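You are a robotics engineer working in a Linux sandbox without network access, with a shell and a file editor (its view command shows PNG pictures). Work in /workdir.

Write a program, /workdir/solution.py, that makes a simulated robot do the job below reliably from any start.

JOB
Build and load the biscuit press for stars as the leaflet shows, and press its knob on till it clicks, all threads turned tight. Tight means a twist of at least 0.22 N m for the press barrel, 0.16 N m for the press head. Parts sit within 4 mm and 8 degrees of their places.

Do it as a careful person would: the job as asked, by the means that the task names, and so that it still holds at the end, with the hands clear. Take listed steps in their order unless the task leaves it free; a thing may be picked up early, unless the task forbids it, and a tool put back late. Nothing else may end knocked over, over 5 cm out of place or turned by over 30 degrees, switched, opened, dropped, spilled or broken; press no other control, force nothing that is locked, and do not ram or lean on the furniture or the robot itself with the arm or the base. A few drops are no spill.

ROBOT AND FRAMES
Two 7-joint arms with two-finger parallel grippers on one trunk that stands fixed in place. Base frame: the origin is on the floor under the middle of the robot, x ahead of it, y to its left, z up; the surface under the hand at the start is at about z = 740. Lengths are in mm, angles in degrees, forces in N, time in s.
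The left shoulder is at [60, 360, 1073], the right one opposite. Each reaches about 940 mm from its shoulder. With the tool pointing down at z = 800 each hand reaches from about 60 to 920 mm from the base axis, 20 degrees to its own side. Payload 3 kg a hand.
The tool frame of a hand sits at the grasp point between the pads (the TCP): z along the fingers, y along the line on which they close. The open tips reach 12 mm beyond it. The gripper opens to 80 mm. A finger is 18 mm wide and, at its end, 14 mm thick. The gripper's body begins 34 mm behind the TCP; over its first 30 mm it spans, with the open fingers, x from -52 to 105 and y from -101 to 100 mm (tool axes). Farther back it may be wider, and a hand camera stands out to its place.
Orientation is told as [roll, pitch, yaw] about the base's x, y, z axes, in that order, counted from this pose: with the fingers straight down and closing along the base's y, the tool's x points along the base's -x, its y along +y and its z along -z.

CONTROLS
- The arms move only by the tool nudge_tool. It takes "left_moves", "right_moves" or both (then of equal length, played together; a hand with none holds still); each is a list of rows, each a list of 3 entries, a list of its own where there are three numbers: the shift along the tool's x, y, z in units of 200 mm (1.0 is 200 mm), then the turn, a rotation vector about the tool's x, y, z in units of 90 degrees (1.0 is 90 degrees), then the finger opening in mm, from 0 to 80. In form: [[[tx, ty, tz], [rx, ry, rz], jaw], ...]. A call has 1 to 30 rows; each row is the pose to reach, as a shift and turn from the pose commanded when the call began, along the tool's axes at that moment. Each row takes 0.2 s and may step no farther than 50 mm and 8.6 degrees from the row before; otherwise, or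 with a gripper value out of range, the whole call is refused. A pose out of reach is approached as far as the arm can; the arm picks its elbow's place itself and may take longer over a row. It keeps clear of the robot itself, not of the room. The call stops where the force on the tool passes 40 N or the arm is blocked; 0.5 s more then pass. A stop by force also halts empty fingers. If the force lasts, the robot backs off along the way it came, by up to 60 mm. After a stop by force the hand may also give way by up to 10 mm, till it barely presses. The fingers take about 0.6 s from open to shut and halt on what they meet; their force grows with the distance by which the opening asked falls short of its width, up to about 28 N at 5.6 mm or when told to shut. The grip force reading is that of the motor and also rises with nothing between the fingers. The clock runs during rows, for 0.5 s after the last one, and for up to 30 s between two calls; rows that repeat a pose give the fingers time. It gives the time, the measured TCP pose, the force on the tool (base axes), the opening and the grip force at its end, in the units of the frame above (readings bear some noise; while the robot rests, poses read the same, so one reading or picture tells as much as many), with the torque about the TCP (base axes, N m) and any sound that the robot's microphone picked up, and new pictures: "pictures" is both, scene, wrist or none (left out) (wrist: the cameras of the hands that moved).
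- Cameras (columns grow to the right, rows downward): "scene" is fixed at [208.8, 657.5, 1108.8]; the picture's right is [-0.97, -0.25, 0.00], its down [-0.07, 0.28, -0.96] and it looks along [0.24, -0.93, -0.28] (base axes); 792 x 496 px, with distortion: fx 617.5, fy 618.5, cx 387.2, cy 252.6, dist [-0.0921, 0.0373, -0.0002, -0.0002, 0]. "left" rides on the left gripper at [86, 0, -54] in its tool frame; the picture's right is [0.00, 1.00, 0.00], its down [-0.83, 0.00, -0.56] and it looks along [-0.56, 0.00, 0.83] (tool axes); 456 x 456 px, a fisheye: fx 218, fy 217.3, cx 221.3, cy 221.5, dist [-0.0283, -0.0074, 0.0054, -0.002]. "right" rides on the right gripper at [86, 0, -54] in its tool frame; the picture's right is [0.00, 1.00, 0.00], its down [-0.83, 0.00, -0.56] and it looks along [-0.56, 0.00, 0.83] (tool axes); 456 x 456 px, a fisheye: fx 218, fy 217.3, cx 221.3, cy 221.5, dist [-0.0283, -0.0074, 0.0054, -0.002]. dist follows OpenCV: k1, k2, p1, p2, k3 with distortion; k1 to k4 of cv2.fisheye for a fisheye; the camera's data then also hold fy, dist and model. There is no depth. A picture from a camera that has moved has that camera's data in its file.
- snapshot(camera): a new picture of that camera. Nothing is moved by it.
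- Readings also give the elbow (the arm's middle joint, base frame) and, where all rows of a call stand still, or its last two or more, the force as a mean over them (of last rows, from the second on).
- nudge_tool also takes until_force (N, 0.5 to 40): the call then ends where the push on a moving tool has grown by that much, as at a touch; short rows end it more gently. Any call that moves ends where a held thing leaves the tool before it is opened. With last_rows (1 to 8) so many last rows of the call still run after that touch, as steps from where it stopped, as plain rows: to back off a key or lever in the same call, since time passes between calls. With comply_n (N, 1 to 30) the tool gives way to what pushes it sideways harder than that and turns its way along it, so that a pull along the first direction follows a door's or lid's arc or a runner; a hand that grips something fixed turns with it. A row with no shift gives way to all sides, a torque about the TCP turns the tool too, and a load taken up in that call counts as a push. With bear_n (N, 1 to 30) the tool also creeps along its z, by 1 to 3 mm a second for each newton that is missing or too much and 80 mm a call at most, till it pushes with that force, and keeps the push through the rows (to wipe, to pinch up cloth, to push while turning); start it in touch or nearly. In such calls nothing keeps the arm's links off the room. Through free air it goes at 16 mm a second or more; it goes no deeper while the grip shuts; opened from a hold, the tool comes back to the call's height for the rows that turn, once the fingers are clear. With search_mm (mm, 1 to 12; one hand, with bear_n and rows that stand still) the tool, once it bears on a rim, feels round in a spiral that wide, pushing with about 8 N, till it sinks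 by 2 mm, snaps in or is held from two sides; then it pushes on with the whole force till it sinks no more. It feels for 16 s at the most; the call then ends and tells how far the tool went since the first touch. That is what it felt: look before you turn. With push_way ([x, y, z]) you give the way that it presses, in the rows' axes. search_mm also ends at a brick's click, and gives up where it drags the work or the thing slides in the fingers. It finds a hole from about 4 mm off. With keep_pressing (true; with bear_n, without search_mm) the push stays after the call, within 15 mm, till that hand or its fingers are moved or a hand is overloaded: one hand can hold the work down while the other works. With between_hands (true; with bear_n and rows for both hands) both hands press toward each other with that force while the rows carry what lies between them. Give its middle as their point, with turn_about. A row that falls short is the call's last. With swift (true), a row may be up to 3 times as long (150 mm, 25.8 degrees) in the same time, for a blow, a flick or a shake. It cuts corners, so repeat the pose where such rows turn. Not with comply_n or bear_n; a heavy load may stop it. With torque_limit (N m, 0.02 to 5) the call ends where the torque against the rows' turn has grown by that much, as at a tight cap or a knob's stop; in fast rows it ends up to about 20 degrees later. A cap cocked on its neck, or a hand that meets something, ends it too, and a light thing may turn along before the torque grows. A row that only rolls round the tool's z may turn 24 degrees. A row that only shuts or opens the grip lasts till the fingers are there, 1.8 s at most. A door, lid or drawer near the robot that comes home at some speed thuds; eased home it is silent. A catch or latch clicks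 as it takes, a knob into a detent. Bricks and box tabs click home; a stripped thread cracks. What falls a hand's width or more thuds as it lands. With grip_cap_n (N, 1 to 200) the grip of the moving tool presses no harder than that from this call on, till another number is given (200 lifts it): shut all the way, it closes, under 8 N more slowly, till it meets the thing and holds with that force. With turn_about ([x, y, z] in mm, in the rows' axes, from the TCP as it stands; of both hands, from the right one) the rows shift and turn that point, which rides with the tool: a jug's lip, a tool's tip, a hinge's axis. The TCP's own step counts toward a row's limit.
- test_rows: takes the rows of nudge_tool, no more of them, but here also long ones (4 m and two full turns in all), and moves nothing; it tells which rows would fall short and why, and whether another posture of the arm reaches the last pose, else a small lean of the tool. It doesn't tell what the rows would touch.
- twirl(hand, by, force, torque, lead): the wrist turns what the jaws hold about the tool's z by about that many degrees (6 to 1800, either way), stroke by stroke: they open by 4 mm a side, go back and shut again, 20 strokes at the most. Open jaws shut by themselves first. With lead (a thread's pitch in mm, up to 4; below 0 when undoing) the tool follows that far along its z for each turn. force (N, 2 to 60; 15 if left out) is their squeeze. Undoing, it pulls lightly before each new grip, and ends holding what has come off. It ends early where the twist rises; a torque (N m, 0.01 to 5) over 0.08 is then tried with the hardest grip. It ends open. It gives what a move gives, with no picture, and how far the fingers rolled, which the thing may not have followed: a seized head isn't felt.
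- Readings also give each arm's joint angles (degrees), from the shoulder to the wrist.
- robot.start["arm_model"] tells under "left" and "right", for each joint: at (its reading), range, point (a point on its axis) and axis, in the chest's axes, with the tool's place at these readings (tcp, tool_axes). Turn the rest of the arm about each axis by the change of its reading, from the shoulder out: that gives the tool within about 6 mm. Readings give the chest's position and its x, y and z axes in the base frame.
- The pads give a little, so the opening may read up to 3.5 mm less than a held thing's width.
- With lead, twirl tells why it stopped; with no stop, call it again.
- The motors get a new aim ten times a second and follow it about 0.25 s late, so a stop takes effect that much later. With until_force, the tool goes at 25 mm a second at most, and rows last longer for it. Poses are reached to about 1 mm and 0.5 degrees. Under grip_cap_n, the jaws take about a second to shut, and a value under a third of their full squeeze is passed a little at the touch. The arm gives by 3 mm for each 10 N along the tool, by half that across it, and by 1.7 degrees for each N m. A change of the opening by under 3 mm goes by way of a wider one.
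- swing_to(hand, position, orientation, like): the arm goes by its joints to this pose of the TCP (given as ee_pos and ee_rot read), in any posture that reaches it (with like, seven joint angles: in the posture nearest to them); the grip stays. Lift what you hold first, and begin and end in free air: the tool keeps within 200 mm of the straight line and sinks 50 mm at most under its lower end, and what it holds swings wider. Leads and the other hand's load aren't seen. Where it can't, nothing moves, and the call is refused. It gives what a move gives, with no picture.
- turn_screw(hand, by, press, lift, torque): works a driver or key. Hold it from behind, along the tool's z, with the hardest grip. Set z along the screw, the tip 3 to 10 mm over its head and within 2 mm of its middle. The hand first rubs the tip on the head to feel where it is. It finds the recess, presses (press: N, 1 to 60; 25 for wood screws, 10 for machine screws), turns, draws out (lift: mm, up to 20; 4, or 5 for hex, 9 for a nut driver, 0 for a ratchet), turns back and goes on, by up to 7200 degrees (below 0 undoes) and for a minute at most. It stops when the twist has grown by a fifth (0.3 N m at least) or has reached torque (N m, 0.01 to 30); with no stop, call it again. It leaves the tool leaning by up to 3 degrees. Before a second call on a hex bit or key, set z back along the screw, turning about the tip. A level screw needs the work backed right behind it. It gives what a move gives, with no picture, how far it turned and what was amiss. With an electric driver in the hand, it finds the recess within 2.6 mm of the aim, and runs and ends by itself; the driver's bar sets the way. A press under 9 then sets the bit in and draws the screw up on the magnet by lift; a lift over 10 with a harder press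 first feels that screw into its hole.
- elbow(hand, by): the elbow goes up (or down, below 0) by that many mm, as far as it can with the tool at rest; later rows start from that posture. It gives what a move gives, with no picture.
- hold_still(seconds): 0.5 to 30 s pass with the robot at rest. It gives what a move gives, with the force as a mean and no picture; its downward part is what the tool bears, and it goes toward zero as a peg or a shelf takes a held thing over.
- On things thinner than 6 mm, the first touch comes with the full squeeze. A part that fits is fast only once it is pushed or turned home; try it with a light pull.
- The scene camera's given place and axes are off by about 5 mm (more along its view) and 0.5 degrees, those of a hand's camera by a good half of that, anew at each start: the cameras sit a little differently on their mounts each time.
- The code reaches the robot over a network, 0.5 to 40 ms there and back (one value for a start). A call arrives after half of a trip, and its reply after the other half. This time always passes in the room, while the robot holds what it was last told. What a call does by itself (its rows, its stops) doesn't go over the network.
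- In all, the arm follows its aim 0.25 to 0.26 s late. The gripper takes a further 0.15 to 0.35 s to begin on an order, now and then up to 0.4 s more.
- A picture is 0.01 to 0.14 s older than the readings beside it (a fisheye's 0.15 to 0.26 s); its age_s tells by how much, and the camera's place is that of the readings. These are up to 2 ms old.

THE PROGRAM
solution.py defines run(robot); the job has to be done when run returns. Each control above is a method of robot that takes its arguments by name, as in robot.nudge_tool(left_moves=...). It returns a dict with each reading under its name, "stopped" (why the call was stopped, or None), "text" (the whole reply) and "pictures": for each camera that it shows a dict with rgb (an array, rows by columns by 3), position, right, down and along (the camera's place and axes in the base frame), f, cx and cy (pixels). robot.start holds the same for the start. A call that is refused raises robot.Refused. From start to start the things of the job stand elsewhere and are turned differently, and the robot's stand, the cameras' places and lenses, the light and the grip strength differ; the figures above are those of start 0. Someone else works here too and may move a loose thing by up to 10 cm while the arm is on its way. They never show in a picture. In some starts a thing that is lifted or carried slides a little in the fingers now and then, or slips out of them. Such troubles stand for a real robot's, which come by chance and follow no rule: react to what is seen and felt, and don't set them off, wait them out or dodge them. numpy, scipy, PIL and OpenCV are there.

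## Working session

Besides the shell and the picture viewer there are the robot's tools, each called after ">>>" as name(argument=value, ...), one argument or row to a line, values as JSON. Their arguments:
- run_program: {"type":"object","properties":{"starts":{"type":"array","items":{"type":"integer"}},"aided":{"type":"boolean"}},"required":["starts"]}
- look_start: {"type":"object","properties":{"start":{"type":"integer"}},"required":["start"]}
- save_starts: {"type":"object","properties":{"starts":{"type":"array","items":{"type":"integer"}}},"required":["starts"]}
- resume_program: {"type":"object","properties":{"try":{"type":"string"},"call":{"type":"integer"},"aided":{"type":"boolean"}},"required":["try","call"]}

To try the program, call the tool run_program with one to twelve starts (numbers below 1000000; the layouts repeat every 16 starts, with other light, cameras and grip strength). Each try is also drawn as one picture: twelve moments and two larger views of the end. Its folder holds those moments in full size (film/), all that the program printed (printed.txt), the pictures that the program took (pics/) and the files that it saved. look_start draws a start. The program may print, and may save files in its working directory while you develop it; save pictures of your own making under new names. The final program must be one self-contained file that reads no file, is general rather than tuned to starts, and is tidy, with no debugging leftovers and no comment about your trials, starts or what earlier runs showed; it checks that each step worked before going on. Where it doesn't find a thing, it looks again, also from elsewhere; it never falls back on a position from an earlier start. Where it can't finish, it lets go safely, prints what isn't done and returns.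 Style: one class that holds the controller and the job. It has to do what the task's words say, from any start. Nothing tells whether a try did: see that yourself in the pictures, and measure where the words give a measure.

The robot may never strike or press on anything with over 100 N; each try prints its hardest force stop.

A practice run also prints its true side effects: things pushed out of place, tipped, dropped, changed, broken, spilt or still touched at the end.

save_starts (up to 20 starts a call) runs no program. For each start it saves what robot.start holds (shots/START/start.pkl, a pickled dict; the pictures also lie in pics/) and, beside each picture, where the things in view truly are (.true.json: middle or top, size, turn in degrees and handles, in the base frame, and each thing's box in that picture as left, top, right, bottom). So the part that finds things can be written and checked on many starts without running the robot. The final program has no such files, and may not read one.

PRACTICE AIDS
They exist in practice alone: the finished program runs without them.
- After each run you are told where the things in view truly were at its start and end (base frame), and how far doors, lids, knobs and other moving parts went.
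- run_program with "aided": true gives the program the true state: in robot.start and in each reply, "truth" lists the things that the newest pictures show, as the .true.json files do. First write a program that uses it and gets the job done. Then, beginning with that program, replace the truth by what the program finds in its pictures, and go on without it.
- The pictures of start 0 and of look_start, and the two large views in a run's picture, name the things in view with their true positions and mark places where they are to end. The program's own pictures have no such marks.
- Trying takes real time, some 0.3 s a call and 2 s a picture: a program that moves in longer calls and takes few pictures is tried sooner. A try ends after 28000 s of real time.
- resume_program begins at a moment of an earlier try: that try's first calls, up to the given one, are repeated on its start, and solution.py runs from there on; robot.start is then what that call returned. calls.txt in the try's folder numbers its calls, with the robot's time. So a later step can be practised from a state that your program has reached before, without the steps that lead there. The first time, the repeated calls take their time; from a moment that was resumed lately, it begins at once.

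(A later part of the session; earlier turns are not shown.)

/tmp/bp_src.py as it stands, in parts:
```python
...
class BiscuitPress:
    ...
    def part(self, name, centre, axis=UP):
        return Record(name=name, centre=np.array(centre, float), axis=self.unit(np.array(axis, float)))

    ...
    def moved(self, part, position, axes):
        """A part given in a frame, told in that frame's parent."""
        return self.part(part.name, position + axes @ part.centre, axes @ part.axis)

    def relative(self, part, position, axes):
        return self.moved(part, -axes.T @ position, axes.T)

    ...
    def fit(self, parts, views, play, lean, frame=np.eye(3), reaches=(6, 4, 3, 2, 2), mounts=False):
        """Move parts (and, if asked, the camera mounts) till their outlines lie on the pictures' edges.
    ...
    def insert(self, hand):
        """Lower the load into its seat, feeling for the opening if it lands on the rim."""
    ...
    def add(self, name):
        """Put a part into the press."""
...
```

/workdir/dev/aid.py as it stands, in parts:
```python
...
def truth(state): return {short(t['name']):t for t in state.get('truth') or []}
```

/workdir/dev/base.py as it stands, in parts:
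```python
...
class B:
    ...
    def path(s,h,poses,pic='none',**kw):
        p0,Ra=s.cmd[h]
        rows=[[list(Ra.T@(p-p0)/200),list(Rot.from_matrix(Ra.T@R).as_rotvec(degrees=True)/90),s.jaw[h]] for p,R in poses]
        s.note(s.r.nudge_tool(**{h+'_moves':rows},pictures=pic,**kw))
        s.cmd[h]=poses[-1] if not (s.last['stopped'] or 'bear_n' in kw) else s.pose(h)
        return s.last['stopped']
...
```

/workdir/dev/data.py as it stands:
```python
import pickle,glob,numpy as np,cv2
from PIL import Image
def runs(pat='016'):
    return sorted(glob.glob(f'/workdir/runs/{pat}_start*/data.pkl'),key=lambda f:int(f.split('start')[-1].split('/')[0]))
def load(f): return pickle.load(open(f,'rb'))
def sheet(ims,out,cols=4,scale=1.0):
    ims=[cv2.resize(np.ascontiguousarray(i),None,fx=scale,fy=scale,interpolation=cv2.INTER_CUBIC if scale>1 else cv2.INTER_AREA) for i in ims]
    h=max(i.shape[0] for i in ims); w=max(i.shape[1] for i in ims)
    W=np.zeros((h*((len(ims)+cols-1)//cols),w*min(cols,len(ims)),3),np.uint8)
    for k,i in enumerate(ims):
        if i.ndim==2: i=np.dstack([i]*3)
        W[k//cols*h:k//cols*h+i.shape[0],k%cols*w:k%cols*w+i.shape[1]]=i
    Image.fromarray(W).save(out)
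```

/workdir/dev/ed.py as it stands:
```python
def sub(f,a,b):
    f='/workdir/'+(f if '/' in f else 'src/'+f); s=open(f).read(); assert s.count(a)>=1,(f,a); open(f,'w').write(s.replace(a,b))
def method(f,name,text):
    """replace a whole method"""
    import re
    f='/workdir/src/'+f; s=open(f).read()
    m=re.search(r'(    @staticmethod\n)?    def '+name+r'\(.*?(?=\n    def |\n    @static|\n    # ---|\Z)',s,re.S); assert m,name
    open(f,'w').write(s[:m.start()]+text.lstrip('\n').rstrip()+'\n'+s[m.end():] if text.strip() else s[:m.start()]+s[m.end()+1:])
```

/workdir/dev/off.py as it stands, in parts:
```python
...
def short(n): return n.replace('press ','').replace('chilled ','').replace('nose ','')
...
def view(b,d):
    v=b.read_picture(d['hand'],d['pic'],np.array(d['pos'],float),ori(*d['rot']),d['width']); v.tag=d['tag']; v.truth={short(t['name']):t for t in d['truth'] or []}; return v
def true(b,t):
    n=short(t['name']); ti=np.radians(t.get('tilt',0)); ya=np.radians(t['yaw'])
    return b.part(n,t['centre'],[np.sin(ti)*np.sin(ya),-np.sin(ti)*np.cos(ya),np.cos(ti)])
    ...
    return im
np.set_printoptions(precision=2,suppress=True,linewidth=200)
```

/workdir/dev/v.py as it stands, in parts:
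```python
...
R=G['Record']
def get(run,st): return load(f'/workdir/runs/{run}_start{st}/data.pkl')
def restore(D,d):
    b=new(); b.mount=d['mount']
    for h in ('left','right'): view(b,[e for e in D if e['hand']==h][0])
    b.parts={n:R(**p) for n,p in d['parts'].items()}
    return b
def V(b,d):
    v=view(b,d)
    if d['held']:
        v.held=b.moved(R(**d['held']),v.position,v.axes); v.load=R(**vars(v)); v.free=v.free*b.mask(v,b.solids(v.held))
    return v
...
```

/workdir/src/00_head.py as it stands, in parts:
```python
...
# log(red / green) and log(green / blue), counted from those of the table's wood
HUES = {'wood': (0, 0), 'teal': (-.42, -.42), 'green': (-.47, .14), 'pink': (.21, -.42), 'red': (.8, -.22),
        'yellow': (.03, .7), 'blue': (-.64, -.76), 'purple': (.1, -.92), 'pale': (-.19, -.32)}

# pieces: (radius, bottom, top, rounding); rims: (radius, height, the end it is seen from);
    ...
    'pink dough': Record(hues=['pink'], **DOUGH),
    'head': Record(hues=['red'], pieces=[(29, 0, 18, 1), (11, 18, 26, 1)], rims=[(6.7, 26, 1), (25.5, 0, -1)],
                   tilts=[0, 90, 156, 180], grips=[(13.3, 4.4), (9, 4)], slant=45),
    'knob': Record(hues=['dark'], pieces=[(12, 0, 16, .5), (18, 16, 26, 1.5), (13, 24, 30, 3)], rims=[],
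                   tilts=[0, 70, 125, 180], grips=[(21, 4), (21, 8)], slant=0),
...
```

View /tmp/o.png

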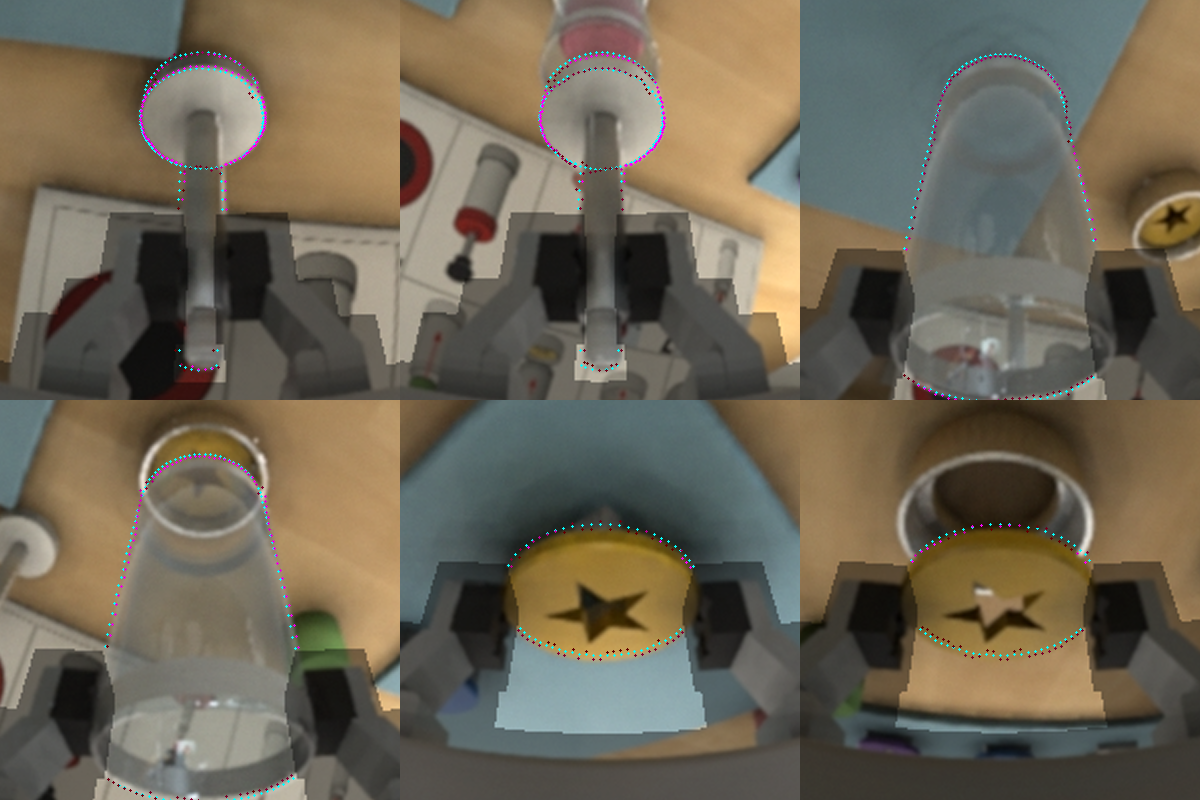

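```bash
cd /workdir && python3 - <<'EOF'
import sys; sys.path.insert(0,'dev')
from ed import *
sub('00_head.py',"""'red': (.8, -.22),
        'yellow'""","""'red': (.8, -.22),
        'rose': (.5, -.29), 'yellow'""")
sub('00_head.py',"""'purple': (.1, -.92), 'pale': (-.19, -.32)}""","""'purple': (.1, -.92),
        'pale': (-.19, -.32)}""")
sub('00_head.py',"hues=['red'], pieces=[(29, 0, 18, 1), (11, 18, 26, 1)], rims=[(6.7, 26, 1), (25.5, 0, -1)],\n                   tilts","hues=['red', 'rose'], pieces=[(29, 0, 18, 1), (11, 18, 26, 1)],\n                   rims=[(6.7, 26, 1), (25.5, 0, -1)], tilts")
sub('00_head.py',"tilts=[0, 90, 156, 180], grips","tilts=[0, 90, 156, 180],\n                   grips")
EOF
cat > dev/h1.py <<'EOF'
from v import *
import itertools
def cases(runs):
    for run,st in runs:
        D=get(run,st); b=restore(D,D[-1]); ref=None
        for i,d in enumerate(D):
            if not d['held']: ref=None; continue
            if d['held']['name']=='body': continue
            b.mount=d['mount']; v=V(b,d)
            if ref is None: ref=v; continue
            if d['tag'].endswith(('hover','set_down')): yield st,d,b,ref,v
def terr(b,v,p):
    t=v.truth[p.name]; return v.axes.T@(p.centre-np.array(t['centre']))
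if __name__=='__main__':
  for st,d,b,ref,v in cases([('026',0)]+[('027',k) for k in (2,3,4,5)]):
    def F(view,start,play,lean,reaches): return b.fit([b.moved(start,view.position,view.axes)],[view.load],(play,.5,play),(.5,lean,.5),view.axes,reaches)[0]
    load=R(**d['held'])
    r=F(ref,load,3,3,(4,3,2,2)); rl=b.relative(r,ref.position,ref.axes)
    n=F(v,rl,1,1,(2,2)); w=F(v,rl,8,8,(10,8,6,4,3,2,2))
    rel=lambda p,q:b.relative(p,v.position,v.axes).centre[[0,2]]-q.centre[[0,2]]
    sl=lambda p:np.degrees(np.arctan2(p.axis[0],-p.axis[2]))
    print(st,d['n'],'%-11s'%load.name,'sl%4.0f'%sl(load),'truth-exp',-terr(b,v,v.held)[[0,2]],'ref',(rl.centre-load.centre)[[0,2]],'%.0f m%.2f'%(sl(rl)-sl(load),r.match),'| narrow',rel(n,rl),'m%.2f'%n.match,'| wide',rel(w,rl),'%.0f m%.2f'%(sl(b.relative(w,v.position,v.axes))-sl(rl),w.match))
EOF
cd dev && sed -i 's/precision=2/precision=1/' off.py && python3 h1.py
```

```text
0 72 star disc   sl   1 truth-exp [-0.5 -0.3] ref [ 0.3 -1. ] 0 m0.33 | narrow [-0.5 -0. ] m0.50 | wide [-1.2  0.6] 0 m0.49
0 107 barrel      sl  -0 truth-exp [-1.8  0.1] ref [-0.9 -0.4] 1 m0.53 | narrow [-0.8 -0.1] m0.44 | wide [-1.   1.5] 0 m0.46
0 245 green dough sl  15 truth-exp [1.  0.1] ref [-0.3  0.6] 0 m0.67 | narrow [-0.2  0.3] m0.71 | wide [0.1 0.2] 1 m0.73
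0 280 pink dough  sl   0 truth-exp [-0.7  0.4] ref [-0.2 -0. ] -0 m0.53 | narrow [-0.7 -0.1] m0.39 | wide [-2.   0.5] -0 m0.70
0 313 piston      sl  15 truth-exp [-1.2 -1.6] ref [ 0.8 -2.1] 1 m0.57 | narrow [-0.7 -0.2] m0.46 | wide [9.3 4.5] 15 m0.55
0 351 head        sl  45 truth-exp [0.4 1.4] ref [-0.7  0.7] -2 m0.54 | narrow [0.3 0.3] m0.09 | wide [ 2.8 -1.4] -11 m0.45
0 495 knob        sl   0 truth-exp [0.9 0.3] ref [-0.4  0.1] -0 m0.09 | narrow [-0.1  0.1] m0.14 | wide [ 1.2 -1. ] 1 m0.35
2 75 star disc   sl  -0 truth-exp [-1.1 -0.3] ref [-0.3 -1.4] 0 m0.41 | narrow [0.7 0.3] m0.54 | wide [1.1 0.1] 0 m0.54
2 113 barrel      sl  75 truth-exp [-1.1  0.3] ref [-0.5  0.2] 0 m0.48 | narrow [-0.8 -1.2] m0.47 | wide [-1.  -1.5] 0 m0.61
2 122 barrel      sl  75 truth-exp [-0.4  0.7] ref [-0.5  0.2] 0 m0.48 | narrow [-1.2 -0.8] m0.55 | wide [-1.3 -0.9] 0 m0.60
2 131 barrel      sl  75 truth-exp [-1.2  0.5] ref [-0.5  0.2] 0 m0.48 | narrow [-1.1 -0.9] m0.57 | wide [-1.2 -1.1] 0 m0.60
2 140 barrel      sl  75 truth-exp [-4.1  0.4] ref [-0.5  0.2] 0 m0.48 | narrow [-0.1 -0.5] m0.10 | wide [-3.9 -1.8] 2 m0.58
2 146 barrel      sl  75 truth-exp [-4.1  4.1] ref [-0.5  0.2] 0 m0.48 | narrow [-0. -0.] m0.11 | wide [-4.  2.] -1 m0.46
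2 150 barrel      sl  75 truth-exp [-4.7  4.6] ref [-0.5  0.2] 0 m0.48 | narrow [ 0. -0.] m0.11 | wide [-4.6  2.2] -3 m0.67
2 185 barrel      sl  -0 truth-exp [0.5 1. ] ref [0.7 0.6] 0 m0.52 | narrow [ 0.6 -0.1] m0.48 | wide [0.6 0.9] 1 m0.51
2 327 green dough sl -90 truth-exp [-0.1 -0.3] ref [-1.3 -0.3] -1 m0.73 | narrow [0.9 0.4] m0.73 | wide [1.2 0.1] -1 m0.74
2 336 green dough sl -90 truth-exp [-0.1 -0.6] ref [-1.3 -0.3] -1 m0.73 | narrow [1.1 0.6] m0.73 | wide [1.2 0.5] -1 m0.74
2 344 green dough sl -90 truth-exp [0.2 0.9] ref [-1.3 -0.3] -1 m0.73 | narrow [1.  1.2] m0.47 | wide [1.3 1.6] 2 m0.75
2 352 green dough sl -90 truth-exp [0.1 0.6] ref [-1.3 -0.3] -1 m0.73 | narrow [0.1 0.1] m0.04 | wide [1.2 2. ] 2 m0.77
2 359 green dough sl -90 truth-exp [-0.3  0.8] ref [-1.3 -0.3] -1 m0.73 | narrow [0.7 1. ] m0.73 | wide [0.7 1.2] 1 m0.75
2 361 green dough sl -90 truth-exp [-0.3  1.3] ref [-1.3 -0.3] -1 m0.73 | narrow [1.  0.9] m0.57 | wide [0.7 1.9] 3 m0.69
2 398 green dough sl  90 truth-exp [-0.2  1.4] ref [-1.3  0.5] -0 m0.65 | narrow [ 0.7 -0.4] m0.74 | wide [ 1.  -0.7] -0 m0.75
2 434 pink dough  sl -15 truth-exp [-0.4  0.2] ref [-0.4 -0.3] 0 m0.61 | narrow [ 0.4 -0.1] m0.72 | wide [ 0.5 -0.2] -0 m0.72
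2 468 piston      sl   0 truth-exp [-1.1 -0.3] ref [ 0.9 -1.2] 0 m0.53 | narrow [0.  0.3] m0.44 | wide [-0.1  0.3] -0 m0.44
2 509 head        sl  45 truth-exp [1.2 0.6] ref [ 0.1 -0.3] -1 m0.66 | narrow [-0.1 -0.2] m0.05 | wide [ 3.3 -1. ] -11 m0.46
3 166 star disc   sl   0 truth-exp [ 1.5 -0.4] ref [0.2 0.2] 1 m0.51 | narrow [0.7 0.3] m0.20 | wide [1.5 0.1] 2 m0.34
3 201 barrel      sl   0 truth-exp [ 0.7 -0.3] ref [-0.4 -0.5] 1 m0.47 | narrow [ 0.6 -0. ] m0.44 | wide [0.8 1. ] 0 m0.46
3 327 green dough sl  -0 truth-exp [0.8 0.4] ref [-0.3  0.5] -1 m0.68 | narrow [0.2 0.4] m0.72 | wide [0.2 0.3] -1 m0.73
3 364 pink dough  sl  15 truth-exp [0.8 0.4] ref [-0.6  0.5] 1 m0.54 | narrow [0.8 0.4] m0.51 | wide [1.5 0.1] 0 m0.63
3 396 piston      sl  15 truth-exp [-0.1 -0.5] ref [ 1.1 -1. ] 0 m0.64 | narrow [-0.2  0.5] m0.53 | wide [9.6 5.3] 15 m0.58
3 434 head        sl  45 truth-exp [ 0.6 -0.4] ref [-0.3  0.4] -1 m0.65 | narrow [0.9 0.5] m0.72 | wide [0.9 0.5] 1 m0.74
3 543 knob        sl -75 truth-exp [-1.   0.6] ref [ 0.3 -0.2] -0 m0.31 | narrow [-1.2 -0.4] m0.54 | wide [-1.4 -0.3] 1 m0.57
3 547 knob        sl -75 truth-exp [-1.4  0.3] ref [ 0.3 -0.2] -0 m0.31 | narrow [-0.3 -0.5] m0.24 | wide [-2.4  0.5] 0 m0.36
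3 579 knob        sl -60 truth-exp [ 1.9 -1. ] ref [ 2.  -1.7] -1 m0.21 | narrow [ 0.6 -0.2] m0.44 | wide [0.1 0.1] -3 m0.49
4 73 star disc   sl  -0 truth-exp [-1.4 -0.4] ref [ 0.2 -0.7] 1 m0.54 | narrow [0.5 0. ] m0.54 | wide [ 1.4 -0.7] -0 m0.56
4 107 barrel      sl -45 truth-exp [1.3 0. ] ref [1.  0.1] 0 m0.56 | narrow [ 0.1 -0.2] m0.28 | wide [ 0.4 -0.3] 1 m0.27
4 254 green dough sl   0 truth-exp [-0.5 -0.2] ref [-0.8 -0.6] -1 m0.71 | narrow [0.8 0.5] m0.68 | wide [0.9 0.5] -0 m0.70
4 288 pink dough  sl  15 truth-exp [-0.5 -0.1] ref [-0.8 -0.2] 0 m0.64 | narrow [-0.8 -0.5] m0.62 | wide [-0.6 -0.5] 1 m0.65
4 324 piston      sl   0 truth-exp [-2.2 -0.2] ref [ 1.3 -1.4] 1 m0.58 | narrow [-0.2  0.1] m0.15 | wide [10.3  1.3] 12 m0.20
4 362 head        sl  45 truth-exp [-1.8 -0.9] ref [-0.1 -0.2] -1 m0.71 | narrow [-0.2  0.1] m0.07 | wide [-3.  -0.9] 11 m0.52
4 572 knob        sl  -0 truth-exp [-1.4  0.2] ref [ 0.9 -1.4] 0 m0.13 | narrow [0.2 0.3] m0.41 | wide [0.2 0.5] 2 m0.51
5 72 star disc   sl  -0 truth-exp [-0.2 -1. ] ref [-1.4 -0.6] 0 m0.42 | narrow [0.2 0. ] m0.30 | wide [ 1.  -0.7] -0 m0.32
5 106 barrel      sl  -0 truth-exp [0.5 0.4] ref [ 0.4 -0.5] 2 m0.21 | narrow [-0.3 -0.1] m0.45 | wide [-0.8  1.8] -1 m0.48
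5 232 green dough sl   0 truth-exp [-0.3  0.1] ref [-0.6  0.4] -1 m0.68 | narrow [-0.4  0. ] m0.76 | wide [-0.5  0. ] -0 m0.74
5 266 pink dough  sl  15 truth-exp [-0.3 -0.1] ref [-0.3  0.7] 0 m0.45 | narrow [0.5 0.2] m0.59 | wide [1.  0.1] 1 m0.59
5 303 piston      sl   0 truth-exp [1.2 0. ] ref [ 1.6 -0.8] 1 m0.56 | narrow [-0.5  0. ] m0.40 | wide [10.6  3.1] 15 m0.43
```

```bash
cd /workdir && python3 dev/v.py 027 2 502:held:200 509:held:200 && cp /tmp/o.png /tmp/o1.png;  python3 dev/v.py 027 4 | grep -o '3[56][0-9]:[a-zA-Z]*' | tr '\n' ' '; python3 dev/v.py 027 4 357:held:200 362:held:200; python3 -c "
import cv2,numpy as np
cv2.imwrite('/tmp/o.png',np.concatenate([cv2.imread('/tmp/o1.png')[:,:800],cv2.imread('/tmp/o.png')[:,:800]],1))"
```

```text
356:addR 358:addR 362:hoverR Traceback (most recent call last):
  File "/workdir/dev/v.py", line 21, in <module>
    n,*name=a.split(':'); d=[d for d in D if d['n']==int(n)][0]; b=restore(D,d); v=V(b,d)
                            ~~~~~~~~~~~~~~~~~~~~~~~~~~~~~~~~^^^
IndexError: list index out of range
```

View /tmp/o.png

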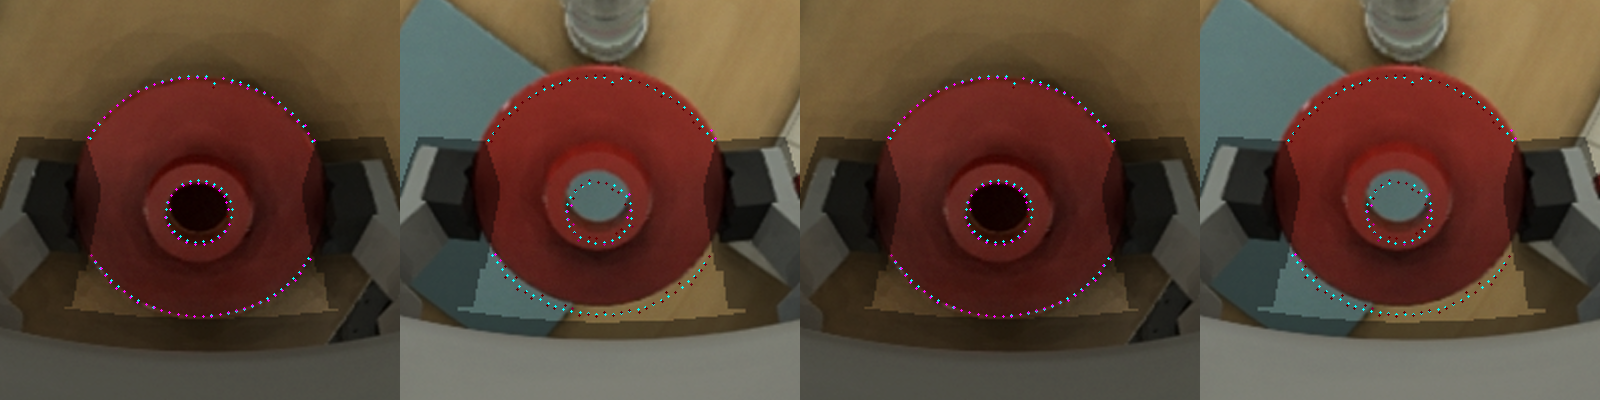

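```bash
cd /workdir/dev && cat > h2.py <<'EOF'
from h1 import *
def follow(b,load,view,play,lean,pen,step=2.5,reaches=(4,3,2)):
    out=[]
    for dx,dz in itertools.product(np.arange(-2,3)*step,repeat=2):
        s=b.moved(b.part(load.name,load.centre+[dx,0,dz],load.axis),view.position,view.axes)
        f=b.fit([s],[view.load],(play,.4,play),(.5,lean,.5),view.axes,reaches)[0]
        r=b.relative(f,view.position,view.axes); r.match=f.match; out.append(r)
    return max(out,key=lambda p:p.match-pen*np.linalg.norm(p.centre-load.centre))
if __name__=='__main__':
  rng=np.random.default_rng(0)
  for st,d,b,ref,v in cases([('026',0)]+[('027',k) for k in (2,3,4,5)]):
    load=R(**d['held']); sl=lambda p:np.degrees(np.arctan2(p.axis[0],-p.axis[2])); t=time.time()
    r=follow(b,load,ref,.6,.5,.03); n=follow(b,load,v,.6,.5,.03); t=time.time()-t
    ps=[]
    for a in (0,90,180,270):
        o=3.3*np.array([np.cos(np.radians(a+20)),0,np.sin(np.radians(a+20))]); q=follow(b,b.part(load.name,load.centre+o,load.axis),v,.6,.5,.03); ps.append(np.linalg.norm(q.centre-n.centre))
    print(st,d['n'],'%-11s'%load.name,'sl%4.0f'%sl(load),'true',-terr(b,v,v.held)[[0,2]],'ref',(r.centre-load.centre)[[0,2]],'m%.2f'%r.match,'now',(n.centre-load.centre),'%.0f m%.2f'%(sl(n)-sl(load),n.match),np.array(ps),'%.1fs'%t)
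EOF
python3 h2.py
```

```text
0 72 star disc   sl   1 true [-0.5 -0.3] ref [-0.3 -0.4] m0.27 now [-0.6  0.5 -0.6] -0 m0.44 [0.5 1.  0.2 0.5] 0.1s
0 107 barrel      sl  -0 true [-1.8  0.1] ref [-0.7 -0.4] m0.48 now [-1.5  0.5 -0.3] 1 m0.36 [1.8 2.5 1.2 0.7] 0.2s
0 245 green dough sl  15 true [1.  0.1] ref [-0.1  0.4] m0.59 now [-0.1  0.9  0.5] 0 m0.62 [0.2 0.7 0.8 0.2] 0.1s
0 280 pink dough  sl   0 true [-0.7  0.4] ref [-0.2 -0.1] m0.53 now [-2.3  0.9  0.5] -0 m0.63 [0.1 0.4 0.1 0.2] 0.1s
0 313 piston      sl  15 true [-1.2 -1.6] ref [ 0.4 -2.4] m0.56 now [-1.   0.4 -1.2] 1 m0.44 [1.2 0.8 0.6 2.5] 0.3s
0 351 head        sl  45 true [0.4 1.4] ref [-0.3  0.3] m0.45 now [0.5 1.  2.4] 0 m0.60 [0.3 0.2 0.  0.3] 0.2s
0 495 knob        sl   0 true [0.9 0.3] ref [-0.1 -0.1] m0.08 now [-0.1  0.5 -0. ] -0 m0.16 [1.5 1.2 1.4 3.1] 0.2s
2 75 star disc   sl  -0 true [-1.1 -0.3] ref [ 0.3 -2. ] m0.41 now [ 0.8  0.4 -1.5] 0 m0.49 [0.2 0.6 1.2 0.2] 0.1s
2 113 barrel      sl  75 true [-1.1  0.3] ref [-0.3  0.1] m0.47 now [-1.5  0.1 -1.4] 1 m0.60 [0.3 0.4 0.5 0.5] 0.2s
2 122 barrel      sl  75 true [-0.4  0.7] ref [-0.3  0.1] m0.47 now [-1.6  0.1 -1. ] 1 m0.56 [0.2 0.9 0.7 0.4] 0.2s
2 131 barrel      sl  75 true [-1.2  0.5] ref [-0.3  0.1] m0.47 now [-1.6  0.1 -1.2] 1 m0.56 [0.3 0.4 0.7 0.4] 0.2s
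2 140 barrel      sl  75 true [-4.1  0.4] ref [-0.3  0.1] m0.47 now [-2.5  0.2 -2.3] 0 m0.37 [0.5 3.1 1.3 0.6] 0.2s
2 146 barrel      sl  75 true [-4.1  4.1] ref [-0.3  0.1] m0.47 now [-4.5  0.4  0.8] 0 m0.46 [3.3 0.8 0.5 0.7] 0.2s
2 150 barrel      sl  75 true [-4.7  4.6] ref [-0.3  0.1] m0.47 now [-5.   0.   0.1] -0 m0.52 [5.  0.7 0.4 0.8] 0.2s
2 185 barrel      sl  -0 true [0.5 1. ] ref [0.4 0.5] m0.51 now [ 1.6  0.4 -0.2] 0 m0.46 [1.1 2.6 1.  2.7] 0.2s
2 327 green dough sl -90 true [-0.1 -0.3] ref [-1.1 -0.3] m0.69 now [-0.2 -0.3  0.2] -0 m0.69 [0.1 0.5 0.1 0.3] 0.1s
2 336 green dough sl -90 true [-0.1 -0.6] ref [-1.1 -0.3] m0.69 now [-0.  -0.2  0.4] -0 m0.70 [0.1 0.5 0.1 0.3] 0.1s
2 344 green dough sl -90 true [0.2 0.9] ref [-1.1 -0.3] m0.69 now [ 0.1 -0.3  0.9] -0 m0.71 [0.2 0.4 0.5 0.2] 0.1s
2 352 green dough sl -90 true [0.1 0.6] ref [-1.1 -0.3] m0.69 now [-0.1 -0.2  1.7] 0 m0.74 [0.4 0.2 0.1 0.3] 0.1s
2 359 green dough sl -90 true [-0.3  0.8] ref [-1.1 -0.3] m0.69 now [-0.7 -0.5  1.1] 0 m0.71 [0.4 0.2 0.1 0.4] 0.1s
2 361 green dough sl -90 true [-0.3  1.3] ref [-1.1 -0.3] m0.69 now [-0.6 -0.4  1.4] 0 m0.65 [0.2 0.2 0.2 0.5] 0.1s
2 398 green dough sl  90 true [-0.2  1.4] ref [-1.8  0.7] m0.60 now [-0.3  0.1 -0.1] -0 m0.75 [0.1 0.6 0.6 0.4] 0.1s
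2 434 pink dough  sl -15 true [-0.4  0.2] ref [-0.3 -0.4] m0.59 now [-0.1  0.7 -0.4] 0 m0.69 [0.6 0.2 0.1 0.6] 0.1s
2 468 piston      sl   0 true [-1.1 -0.3] ref [ 0.3 -0.5] m0.50 now [ 0.3  0.1 -0.3] -0 m0.43 [1.  0.4 0.4 0.8] 0.3s
2 509 head        sl  45 true [1.2 0.6] ref [ 0.  -0.4] m0.63 now [ 1.9 -0.4  1.8] -0 m0.71 [0.2 0.1 0.1 0.2] 0.2s
3 166 star disc   sl   0 true [ 1.5 -0.4] ref [ 1.8 -0.9] m0.40 now [ 2.3 -0.3 -0.2] 0 m0.28 [1.5 4.7 1.4 1.2] 0.1s
3 201 barrel      sl   0 true [ 0.7 -0.3] ref [-0.5 -0.4] m0.44 now [-0.1 -0.3 -0.3] 0 m0.42 [1.2 0.8 0.6 3. ] 0.2s
3 327 green dough sl  -0 true [0.8 0.4] ref [-0.1  0.4] m0.63 now [0.1 0.8 0.7] -0 m0.66 [0.1 0.7 0.7 0.2] 0.1s
3 364 pink dough  sl  15 true [0.8 0.4] ref [-0.3  0.2] m0.49 now [0.4 0.9 0.7] -0 m0.54 [0.1 0.6 0.6 0.2] 0.1s
3 396 piston      sl  15 true [-0.1 -0.5] ref [ 0.4 -0.4] m0.61 now [ 0.  -0.5 -0.1] 0 m0.53 [0.5 1.  1.4 1. ] 0.2s
3 434 head        sl  45 true [ 0.6 -0.4] ref [-0.2  0.1] m0.59 now [ 0.6 -0.8  0.9] -0 m0.72 [0.1 0.3 0.1 0.1] 0.2s
3 543 knob        sl -75 true [-1.   0.6] ref [-0.  -0.1] m0.29 now [-0.8 -0.4 -0.7] 0 m0.52 [0.4 0.8 0.1 0.4] 0.2s
3 547 knob        sl -75 true [-1.4  0.3] ref [-0.  -0.1] m0.29 now [-2.3 -0.5  0.3] -0 m0.32 [0.1 0.8 1.1 1.2] 0.2s
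3 579 knob        sl -60 true [ 1.9 -1. ] ref [-0.2 -0.4] m0.07 now [-0.6  0.4  2.1] 0 m0.25 [5.1 1.2 0.4 6.7] 0.2s
4 73 star disc   sl  -0 true [-1.4 -0.4] ref [ 0.  -0.4] m0.49 now [ 1.2  0.  -1.3] 0 m0.53 [0.2 0.6 0.5 1. ] 0.1s
4 107 barrel      sl -45 true [1.3 0. ] ref [0.7 0.2] m0.56 now [ 0.7 -0.1  0. ] -0 m0.26 [1.1 0.3 0.8 2.9] 0.2s
4 254 green dough sl   0 true [-0.5 -0.2] ref [-0.6 -0.6] m0.71 now [ 0.1 -0.2 -0. ] -0 m0.70 [0.1 0.4 0.2 0.7] 0.1s
4 288 pink dough  sl  15 true [-0.5 -0.1] ref [-0.5 -0.3] m0.58 now [-2.1 -0.3 -0.3] -0 m0.61 [0.8 0.4 0.1 0.6] 0.1s
4 324 piston      sl   0 true [-2.2 -0.2] ref [ 1.3 -1.2] m0.57 now [-0.1 -0.  -0.2] 0 m0.15 [4.2 3.2 1.7 3.1] 0.3s
4 362 head        sl  45 true [-1.8 -0.9] ref [-0.2 -0.1] m0.64 now [-2.2  0.3 -2.3] 0 m0.66 [0.1 0.2 0.1 0.4] 0.2s
4 572 knob        sl  -0 true [-1.4  0.2] ref [-0.2 -0.2] m0.09 now [-0.  -0.3 -0.1] 0 m0.39 [1.3 3.1 1.4 1.2] 0.2s
5 72 star disc   sl  -0 true [-0.2 -1. ] ref [-0.8 -0.9] m0.38 now [-0.8 -0.4 -0.8] -0 m0.29 [1.3 1.3 0.4 2.9] 0.1s
5 106 barrel      sl  -0 true [0.5 0.4] ref [-0.1 -0.1] m0.19 now [-0.5  0.5 -0.2] 0 m0.43 [1.3 3.  0.8 3.4] 0.2s
5 232 green dough sl   0 true [-0.3  0.1] ref [-0.2  0.3] m0.64 now [-1.1 -0.4  0.8] 0 m0.72 [0.5 0.2 0.1 0.4] 0.1s
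5 266 pink dough  sl  15 true [-0.3 -0.1] ref [0.2 0.4] m0.37 now [0.4 0.1 0.6] -0 m0.58 [0.3 0.9 1.1 0.4] 0.1s
5 303 piston      sl   0 true [1.2 0. ] ref [ 0.7 -0.2] m0.52 now [-0.2  0.2 -0.2] 0 m0.40 [1.2 1.1 1.4 1. ] 0.3s
```

```bash
cd /workdir && python3 - <<'EOF'
import pickle,glob
for k in range(16):
    s=pickle.load(open(f'shots/{k}/start.pkl','rb')); print(k,[round(x) for x in s['pictures']['scene']['position']],end='; ')
EOF
python3 dev/v.py 027 1 3 5 && cp /tmp/o.png /tmp/o1.png && python3 dev/v.py 027 2 3 5 && python3 -c "
import cv2,numpy as np
cv2.imwrite('/tmp/o.png',np.concatenate([cv2.imread('/tmp/o1.png')[:,:912],cv2.imread('/tmp/o.png')[:,:912]],1))"
```

```text
0 [209, 658, 1109]; 1 [-54, 708, 1286]; 2 [223, 743, 1137]; 3 [106, 799, 1224]; 4 [-63, 931, 1343]; 5 [277, 854, 1142]; 6 [89, 1155, 1291]; 7 [195, 858, 1259]; 8 [590, 691, 1130]; 9 [77, 800, 1165]; 10 [216, 754, 1131]; 11 [186, 638, 1217]; 12 [7, 826, 1212]; 13 [230, 768, 1066]; 14 [222, 736, 1100]; 15 [136, 638, 1147]; 
```

View /tmp/o.png

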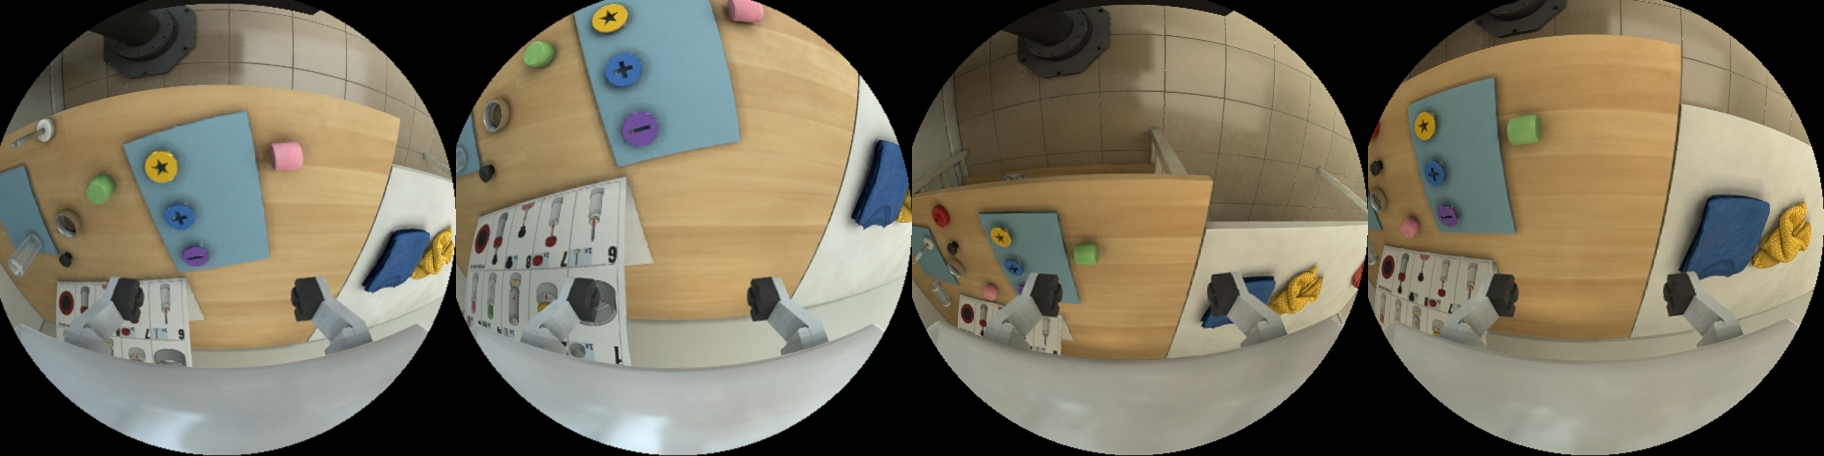

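```bash
cd /workdir/dev && cat > /tmp/a.py <<'EOF'
import sys; sys.path.insert(0,'/workdir/dev')
from v import *
for st in (2,4):
    D=get('027',st); b=restore(D,D[-1])
    d=[d for d in D if d['held'] and d['held']['name']=='barrel'][0]; v=V(b,d)
    print(st,'axis to gripped end',v.held.axis,v.held.centre,'truth formula',true(b,v.truth['barrel']).axis,v.truth['barrel']['yaw'])
    for e in D[:8]:
        for t in e['truth']:
            if t['name']=='parts board': pb=t
    print(pb)
import json
for k in (2,4,9):
    T=json.load(open(glob.glob(f'/workdir/shots/{k}/pics/*scene.true.json')[0]))
    T=T if isinstance(T,list) else T.get('things',T)
    print(k,[{a:t[a] for a in t if a!='box'} for t in T if t['name'] in('press barrel','parts board')])
EOF
python3 /tmp/a.py; python3 v.py 027 4 12 18; cp /tmp/o.png /tmp/o1.png; python3 v.py 018 9 | cut -c1-200
```

```text
2 axis to gripped end [-1.   0.1  0. ] [ 883.6 -425.1  765.6] truth formula [ 1.  -0.1  0. ] 84.0
{'name': 'parts board', 'centre': [688.0, -363.0, 745.0], 'size': [220.0, 240.0, 10.0], 'yaw': -94.0, 'tilt': 0, 'foot_top_z': [740.0, 750.0]}
4 axis to gripped end [-0.2  1.   0. ] [435.3 -86.1 764.2] truth formula [ 0.2 -1.   0. ] 12.0
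{'name': 'parts board', 'centre': [564.0, -280.0, 745.0], 'size': [220.0, 240.0, 10.0], 'yaw': -90.0, 'tilt': 0, 'foot_top_z': [740.0, 750.0]}
2 [{'name': 'press barrel', 'centre': [884.0, -426.0, 765.0], 'size': [50.0, 50.0, 110.0], 'yaw': 84.0, 'tilt': 90, 'foot_top_z': [740.0, 790.0]}, {'name': 'parts board', 'centre': [688.0, -363.0, 745.0], 'size': [220.0, 240.0, 10.0], 'yaw': -94.0, 'tilt': 0, 'foot_top_z': [740.0, 750.0]}]
4 [{'name': 'press barrel', 'centre': [436.0, -87.0, 765.0], 'size': [50.0, 50.0, 110.0], 'yaw': 12.0, 'tilt': 90, 'foot_top_z': [730.0, 799.0]}, {'name': 'parts board', 'centre': [564.0, -280.0, 745.0], 'size': [220.0, 240.0, 10.0], 'yaw': -90.0, 'tilt': 0, 'foot_top_z': [740.0, 750.0]}]
9 [{'name': 'press barrel', 'centre': [544.0, -56.0, 765.0], 'size': [50.0, 50.0, 110.0], 'yaw': 180.0, 'tilt': 90, 'foot_top_z': [735.0, 794.0]}, {'name': 'parts board', 'centre': [524.0, -236.0, 745.0], 'size': [220.0, 240.0, 10.0], 'yaw': -88.0, 'tilt': 0, 'foot_top_z': [740.0, 750.0]}]Traceback (most recent call last):
  File "/workdir/dev/v.py", line 17, in <module>
    if len(sys.argv)==3: print(' '.join('%d:%s%s'%(d['n'],d['tag'].split('/')[-1],d['hand'][0].upper()) for d in D))
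                               ~~~~~~~~^^^^^^^^^^^^^^^^^^^^^^^^^^^^^^^^^^^^^^^^^^^^^^^^^^^^^^^^^^^^^^^^^^^^^^^^^^^^
  File "/workdir/dev/v.py", line 17, in <genexpr>
    if len(sys.argv)==3: print(' '.join('%d:%s%s'%(d['n'],d['tag'].split('/')[-1],d['hand'][0].upper()) for d in D))
                                                   ~^^^^^
KeyError: 'n'
```

```bash
cd /workdir/dev && cat > mv.py <<'EOF'
"""mv.py run starts... : moves of things that were not in a hand"""
from v import *
def moves(run,st):
    D=get(run,st); last={}; out=[]; touched=set()
    for d in D:
        if d['held']: touched.add(d['held']['name'])
        for t in d['truth'] or []:
            n=short(t['name']); c=np.array(t['centre'])
            if n in last and np.linalg.norm(c-last[n][0])>3.5 and n not in touched: out.append('%s %d-%d %s->%s t%d'%(n,last[n][1],d['n'],last[n][0].astype(int).tolist(),c.astype(int).tolist(),t.get('tilt',0)))
            last[n]=c,d['n']
    return out
if __name__=='__main__':
  for st in sys.argv[2:]: print(st,'; '.join(moves(sys.argv[1],st)))
EOF
python3 mv.py 027 1 2 3 4 5 6; sed -n '/add STAR/,/screw_barrel/p' ../runs/027_start3/printed.txt | tail -22 | cut -c1-120; python3 v.py 027 3 | tr ' ' '\n' | sed -n '48,66p' | tr '\n' ' '
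```

```text
1 
2 ring 202-276 [715, -198, 752]->[716, -197, 823] t1; ring 294-296 [716, -197, 823]->[715, -198, 772] t0; ring 296-308 [715, -198, 772]->[717, -198, 752] t0
3 green dough 75-77 [536, 94, 760]->[630, 68, 760] t0; ring 218-285 [578, -30, 752]->[522, -3, 823] t1; knob 218-285 [587, -77, 761]->[590, -98, 757] t69; ring 301-303 [522, -3, 823]->[522, -1, 773] t1; ring 303-315 [522, -1, 773]->[521, -3, 752] t0
4 ring 125-193 [701, 30, 752]->[700, 28, 823] t1; ring 221-223 [699, 28, 823]->[700, 29, 773] t0; ring 223-235 [700, 29, 773]->[699, 29, 752] t0
5 ring 123-188 [628, 7, 752]->[630, 7, 823] t1; ring 204-206 [630, 7, 823]->[630, 8, 772] t1; ring 206-216 [630, 8, 772]->[630, 7, 752] t0
6 
 161   270   grasp right c46 az220 slant0 w71 w47.6
       lifted load [0.4 0.4 0.3] t0/0 w47.6 28.5
       load expected [-0.1  1.5 -0.4] t0/0 seen [ 0.5 -0.6  0.1] t2/0 m0.32 diff [ 2.2 -0.3 -0.5]
       sight ring [-0.1  0.3  0. ] 0.4
 166   278   hover right c27 az280 slant0 w61 press [ 0.5 -0.6  0. ] t0/0
 173   285   lower foot 21.8 aim err [0.4 0.1] F[ 0.4  0.  -0.4] M[-1.  1. -1.]
       sight ring [ 0.8 -1.4  0. ] 0.54
       inside 1.00 6
 182   297   inspect star disc True press [ 1.2 -1.   0. ] t0/0 truth ([579.0, -31.0, 751.0], 0)
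 182   297 add BARREL
 186   302   locate barrel [ 599.4 -275.6  804.1] m0.50 [ 1.4 -0.6 -0.9] t1/0
 186   302   plan_pick right c6 az190 slant0 w72
 196   319   grasp right c6 az190 slant0 w72 w49.8
       lifted load [ 0.8 -0.  -0.7] t0/0 w49.8 27.9
       load expected [ 0.9 -0.2 -0.3] t0/0 seen [ 0.9 -0.6 -1. ] t1/0 m0.44 diff [ 0.2 -0.3  0.7]
       sight ring [-0.8  0.1  0. ] 0.52
 201   326   hover right c0 az210 slant0 w62 press [ 0.4 -1.   0. ] t0/0
 208   332   lower foot 19.8 aim err [0.2 0. ] F[-1.1 -0.8 -1.7] M[-3. -1. -3.]
       sight barrel [-0.3 -0.  -0. ] 0.34
       on top [-1.1 -0.8] 5.4 2 0.43
 215   341   inspect barrel True press [ 0.1 -1.   0. ] t0/0 truth ([578.0, -30.0, 815.0], 0)
 215   341 screw_barrel 
188:graspR 197:addR 199:addR 201:hoverR 213:inspectR 215:inspectR 218:graspR 285:graspL 301:set_downR 303:set_downR 315:locateL 317:locateL 319:graspL 323:addL 325:addL 327:hoverL 339:inspectL 341:inspectL 343:inspectL 
```

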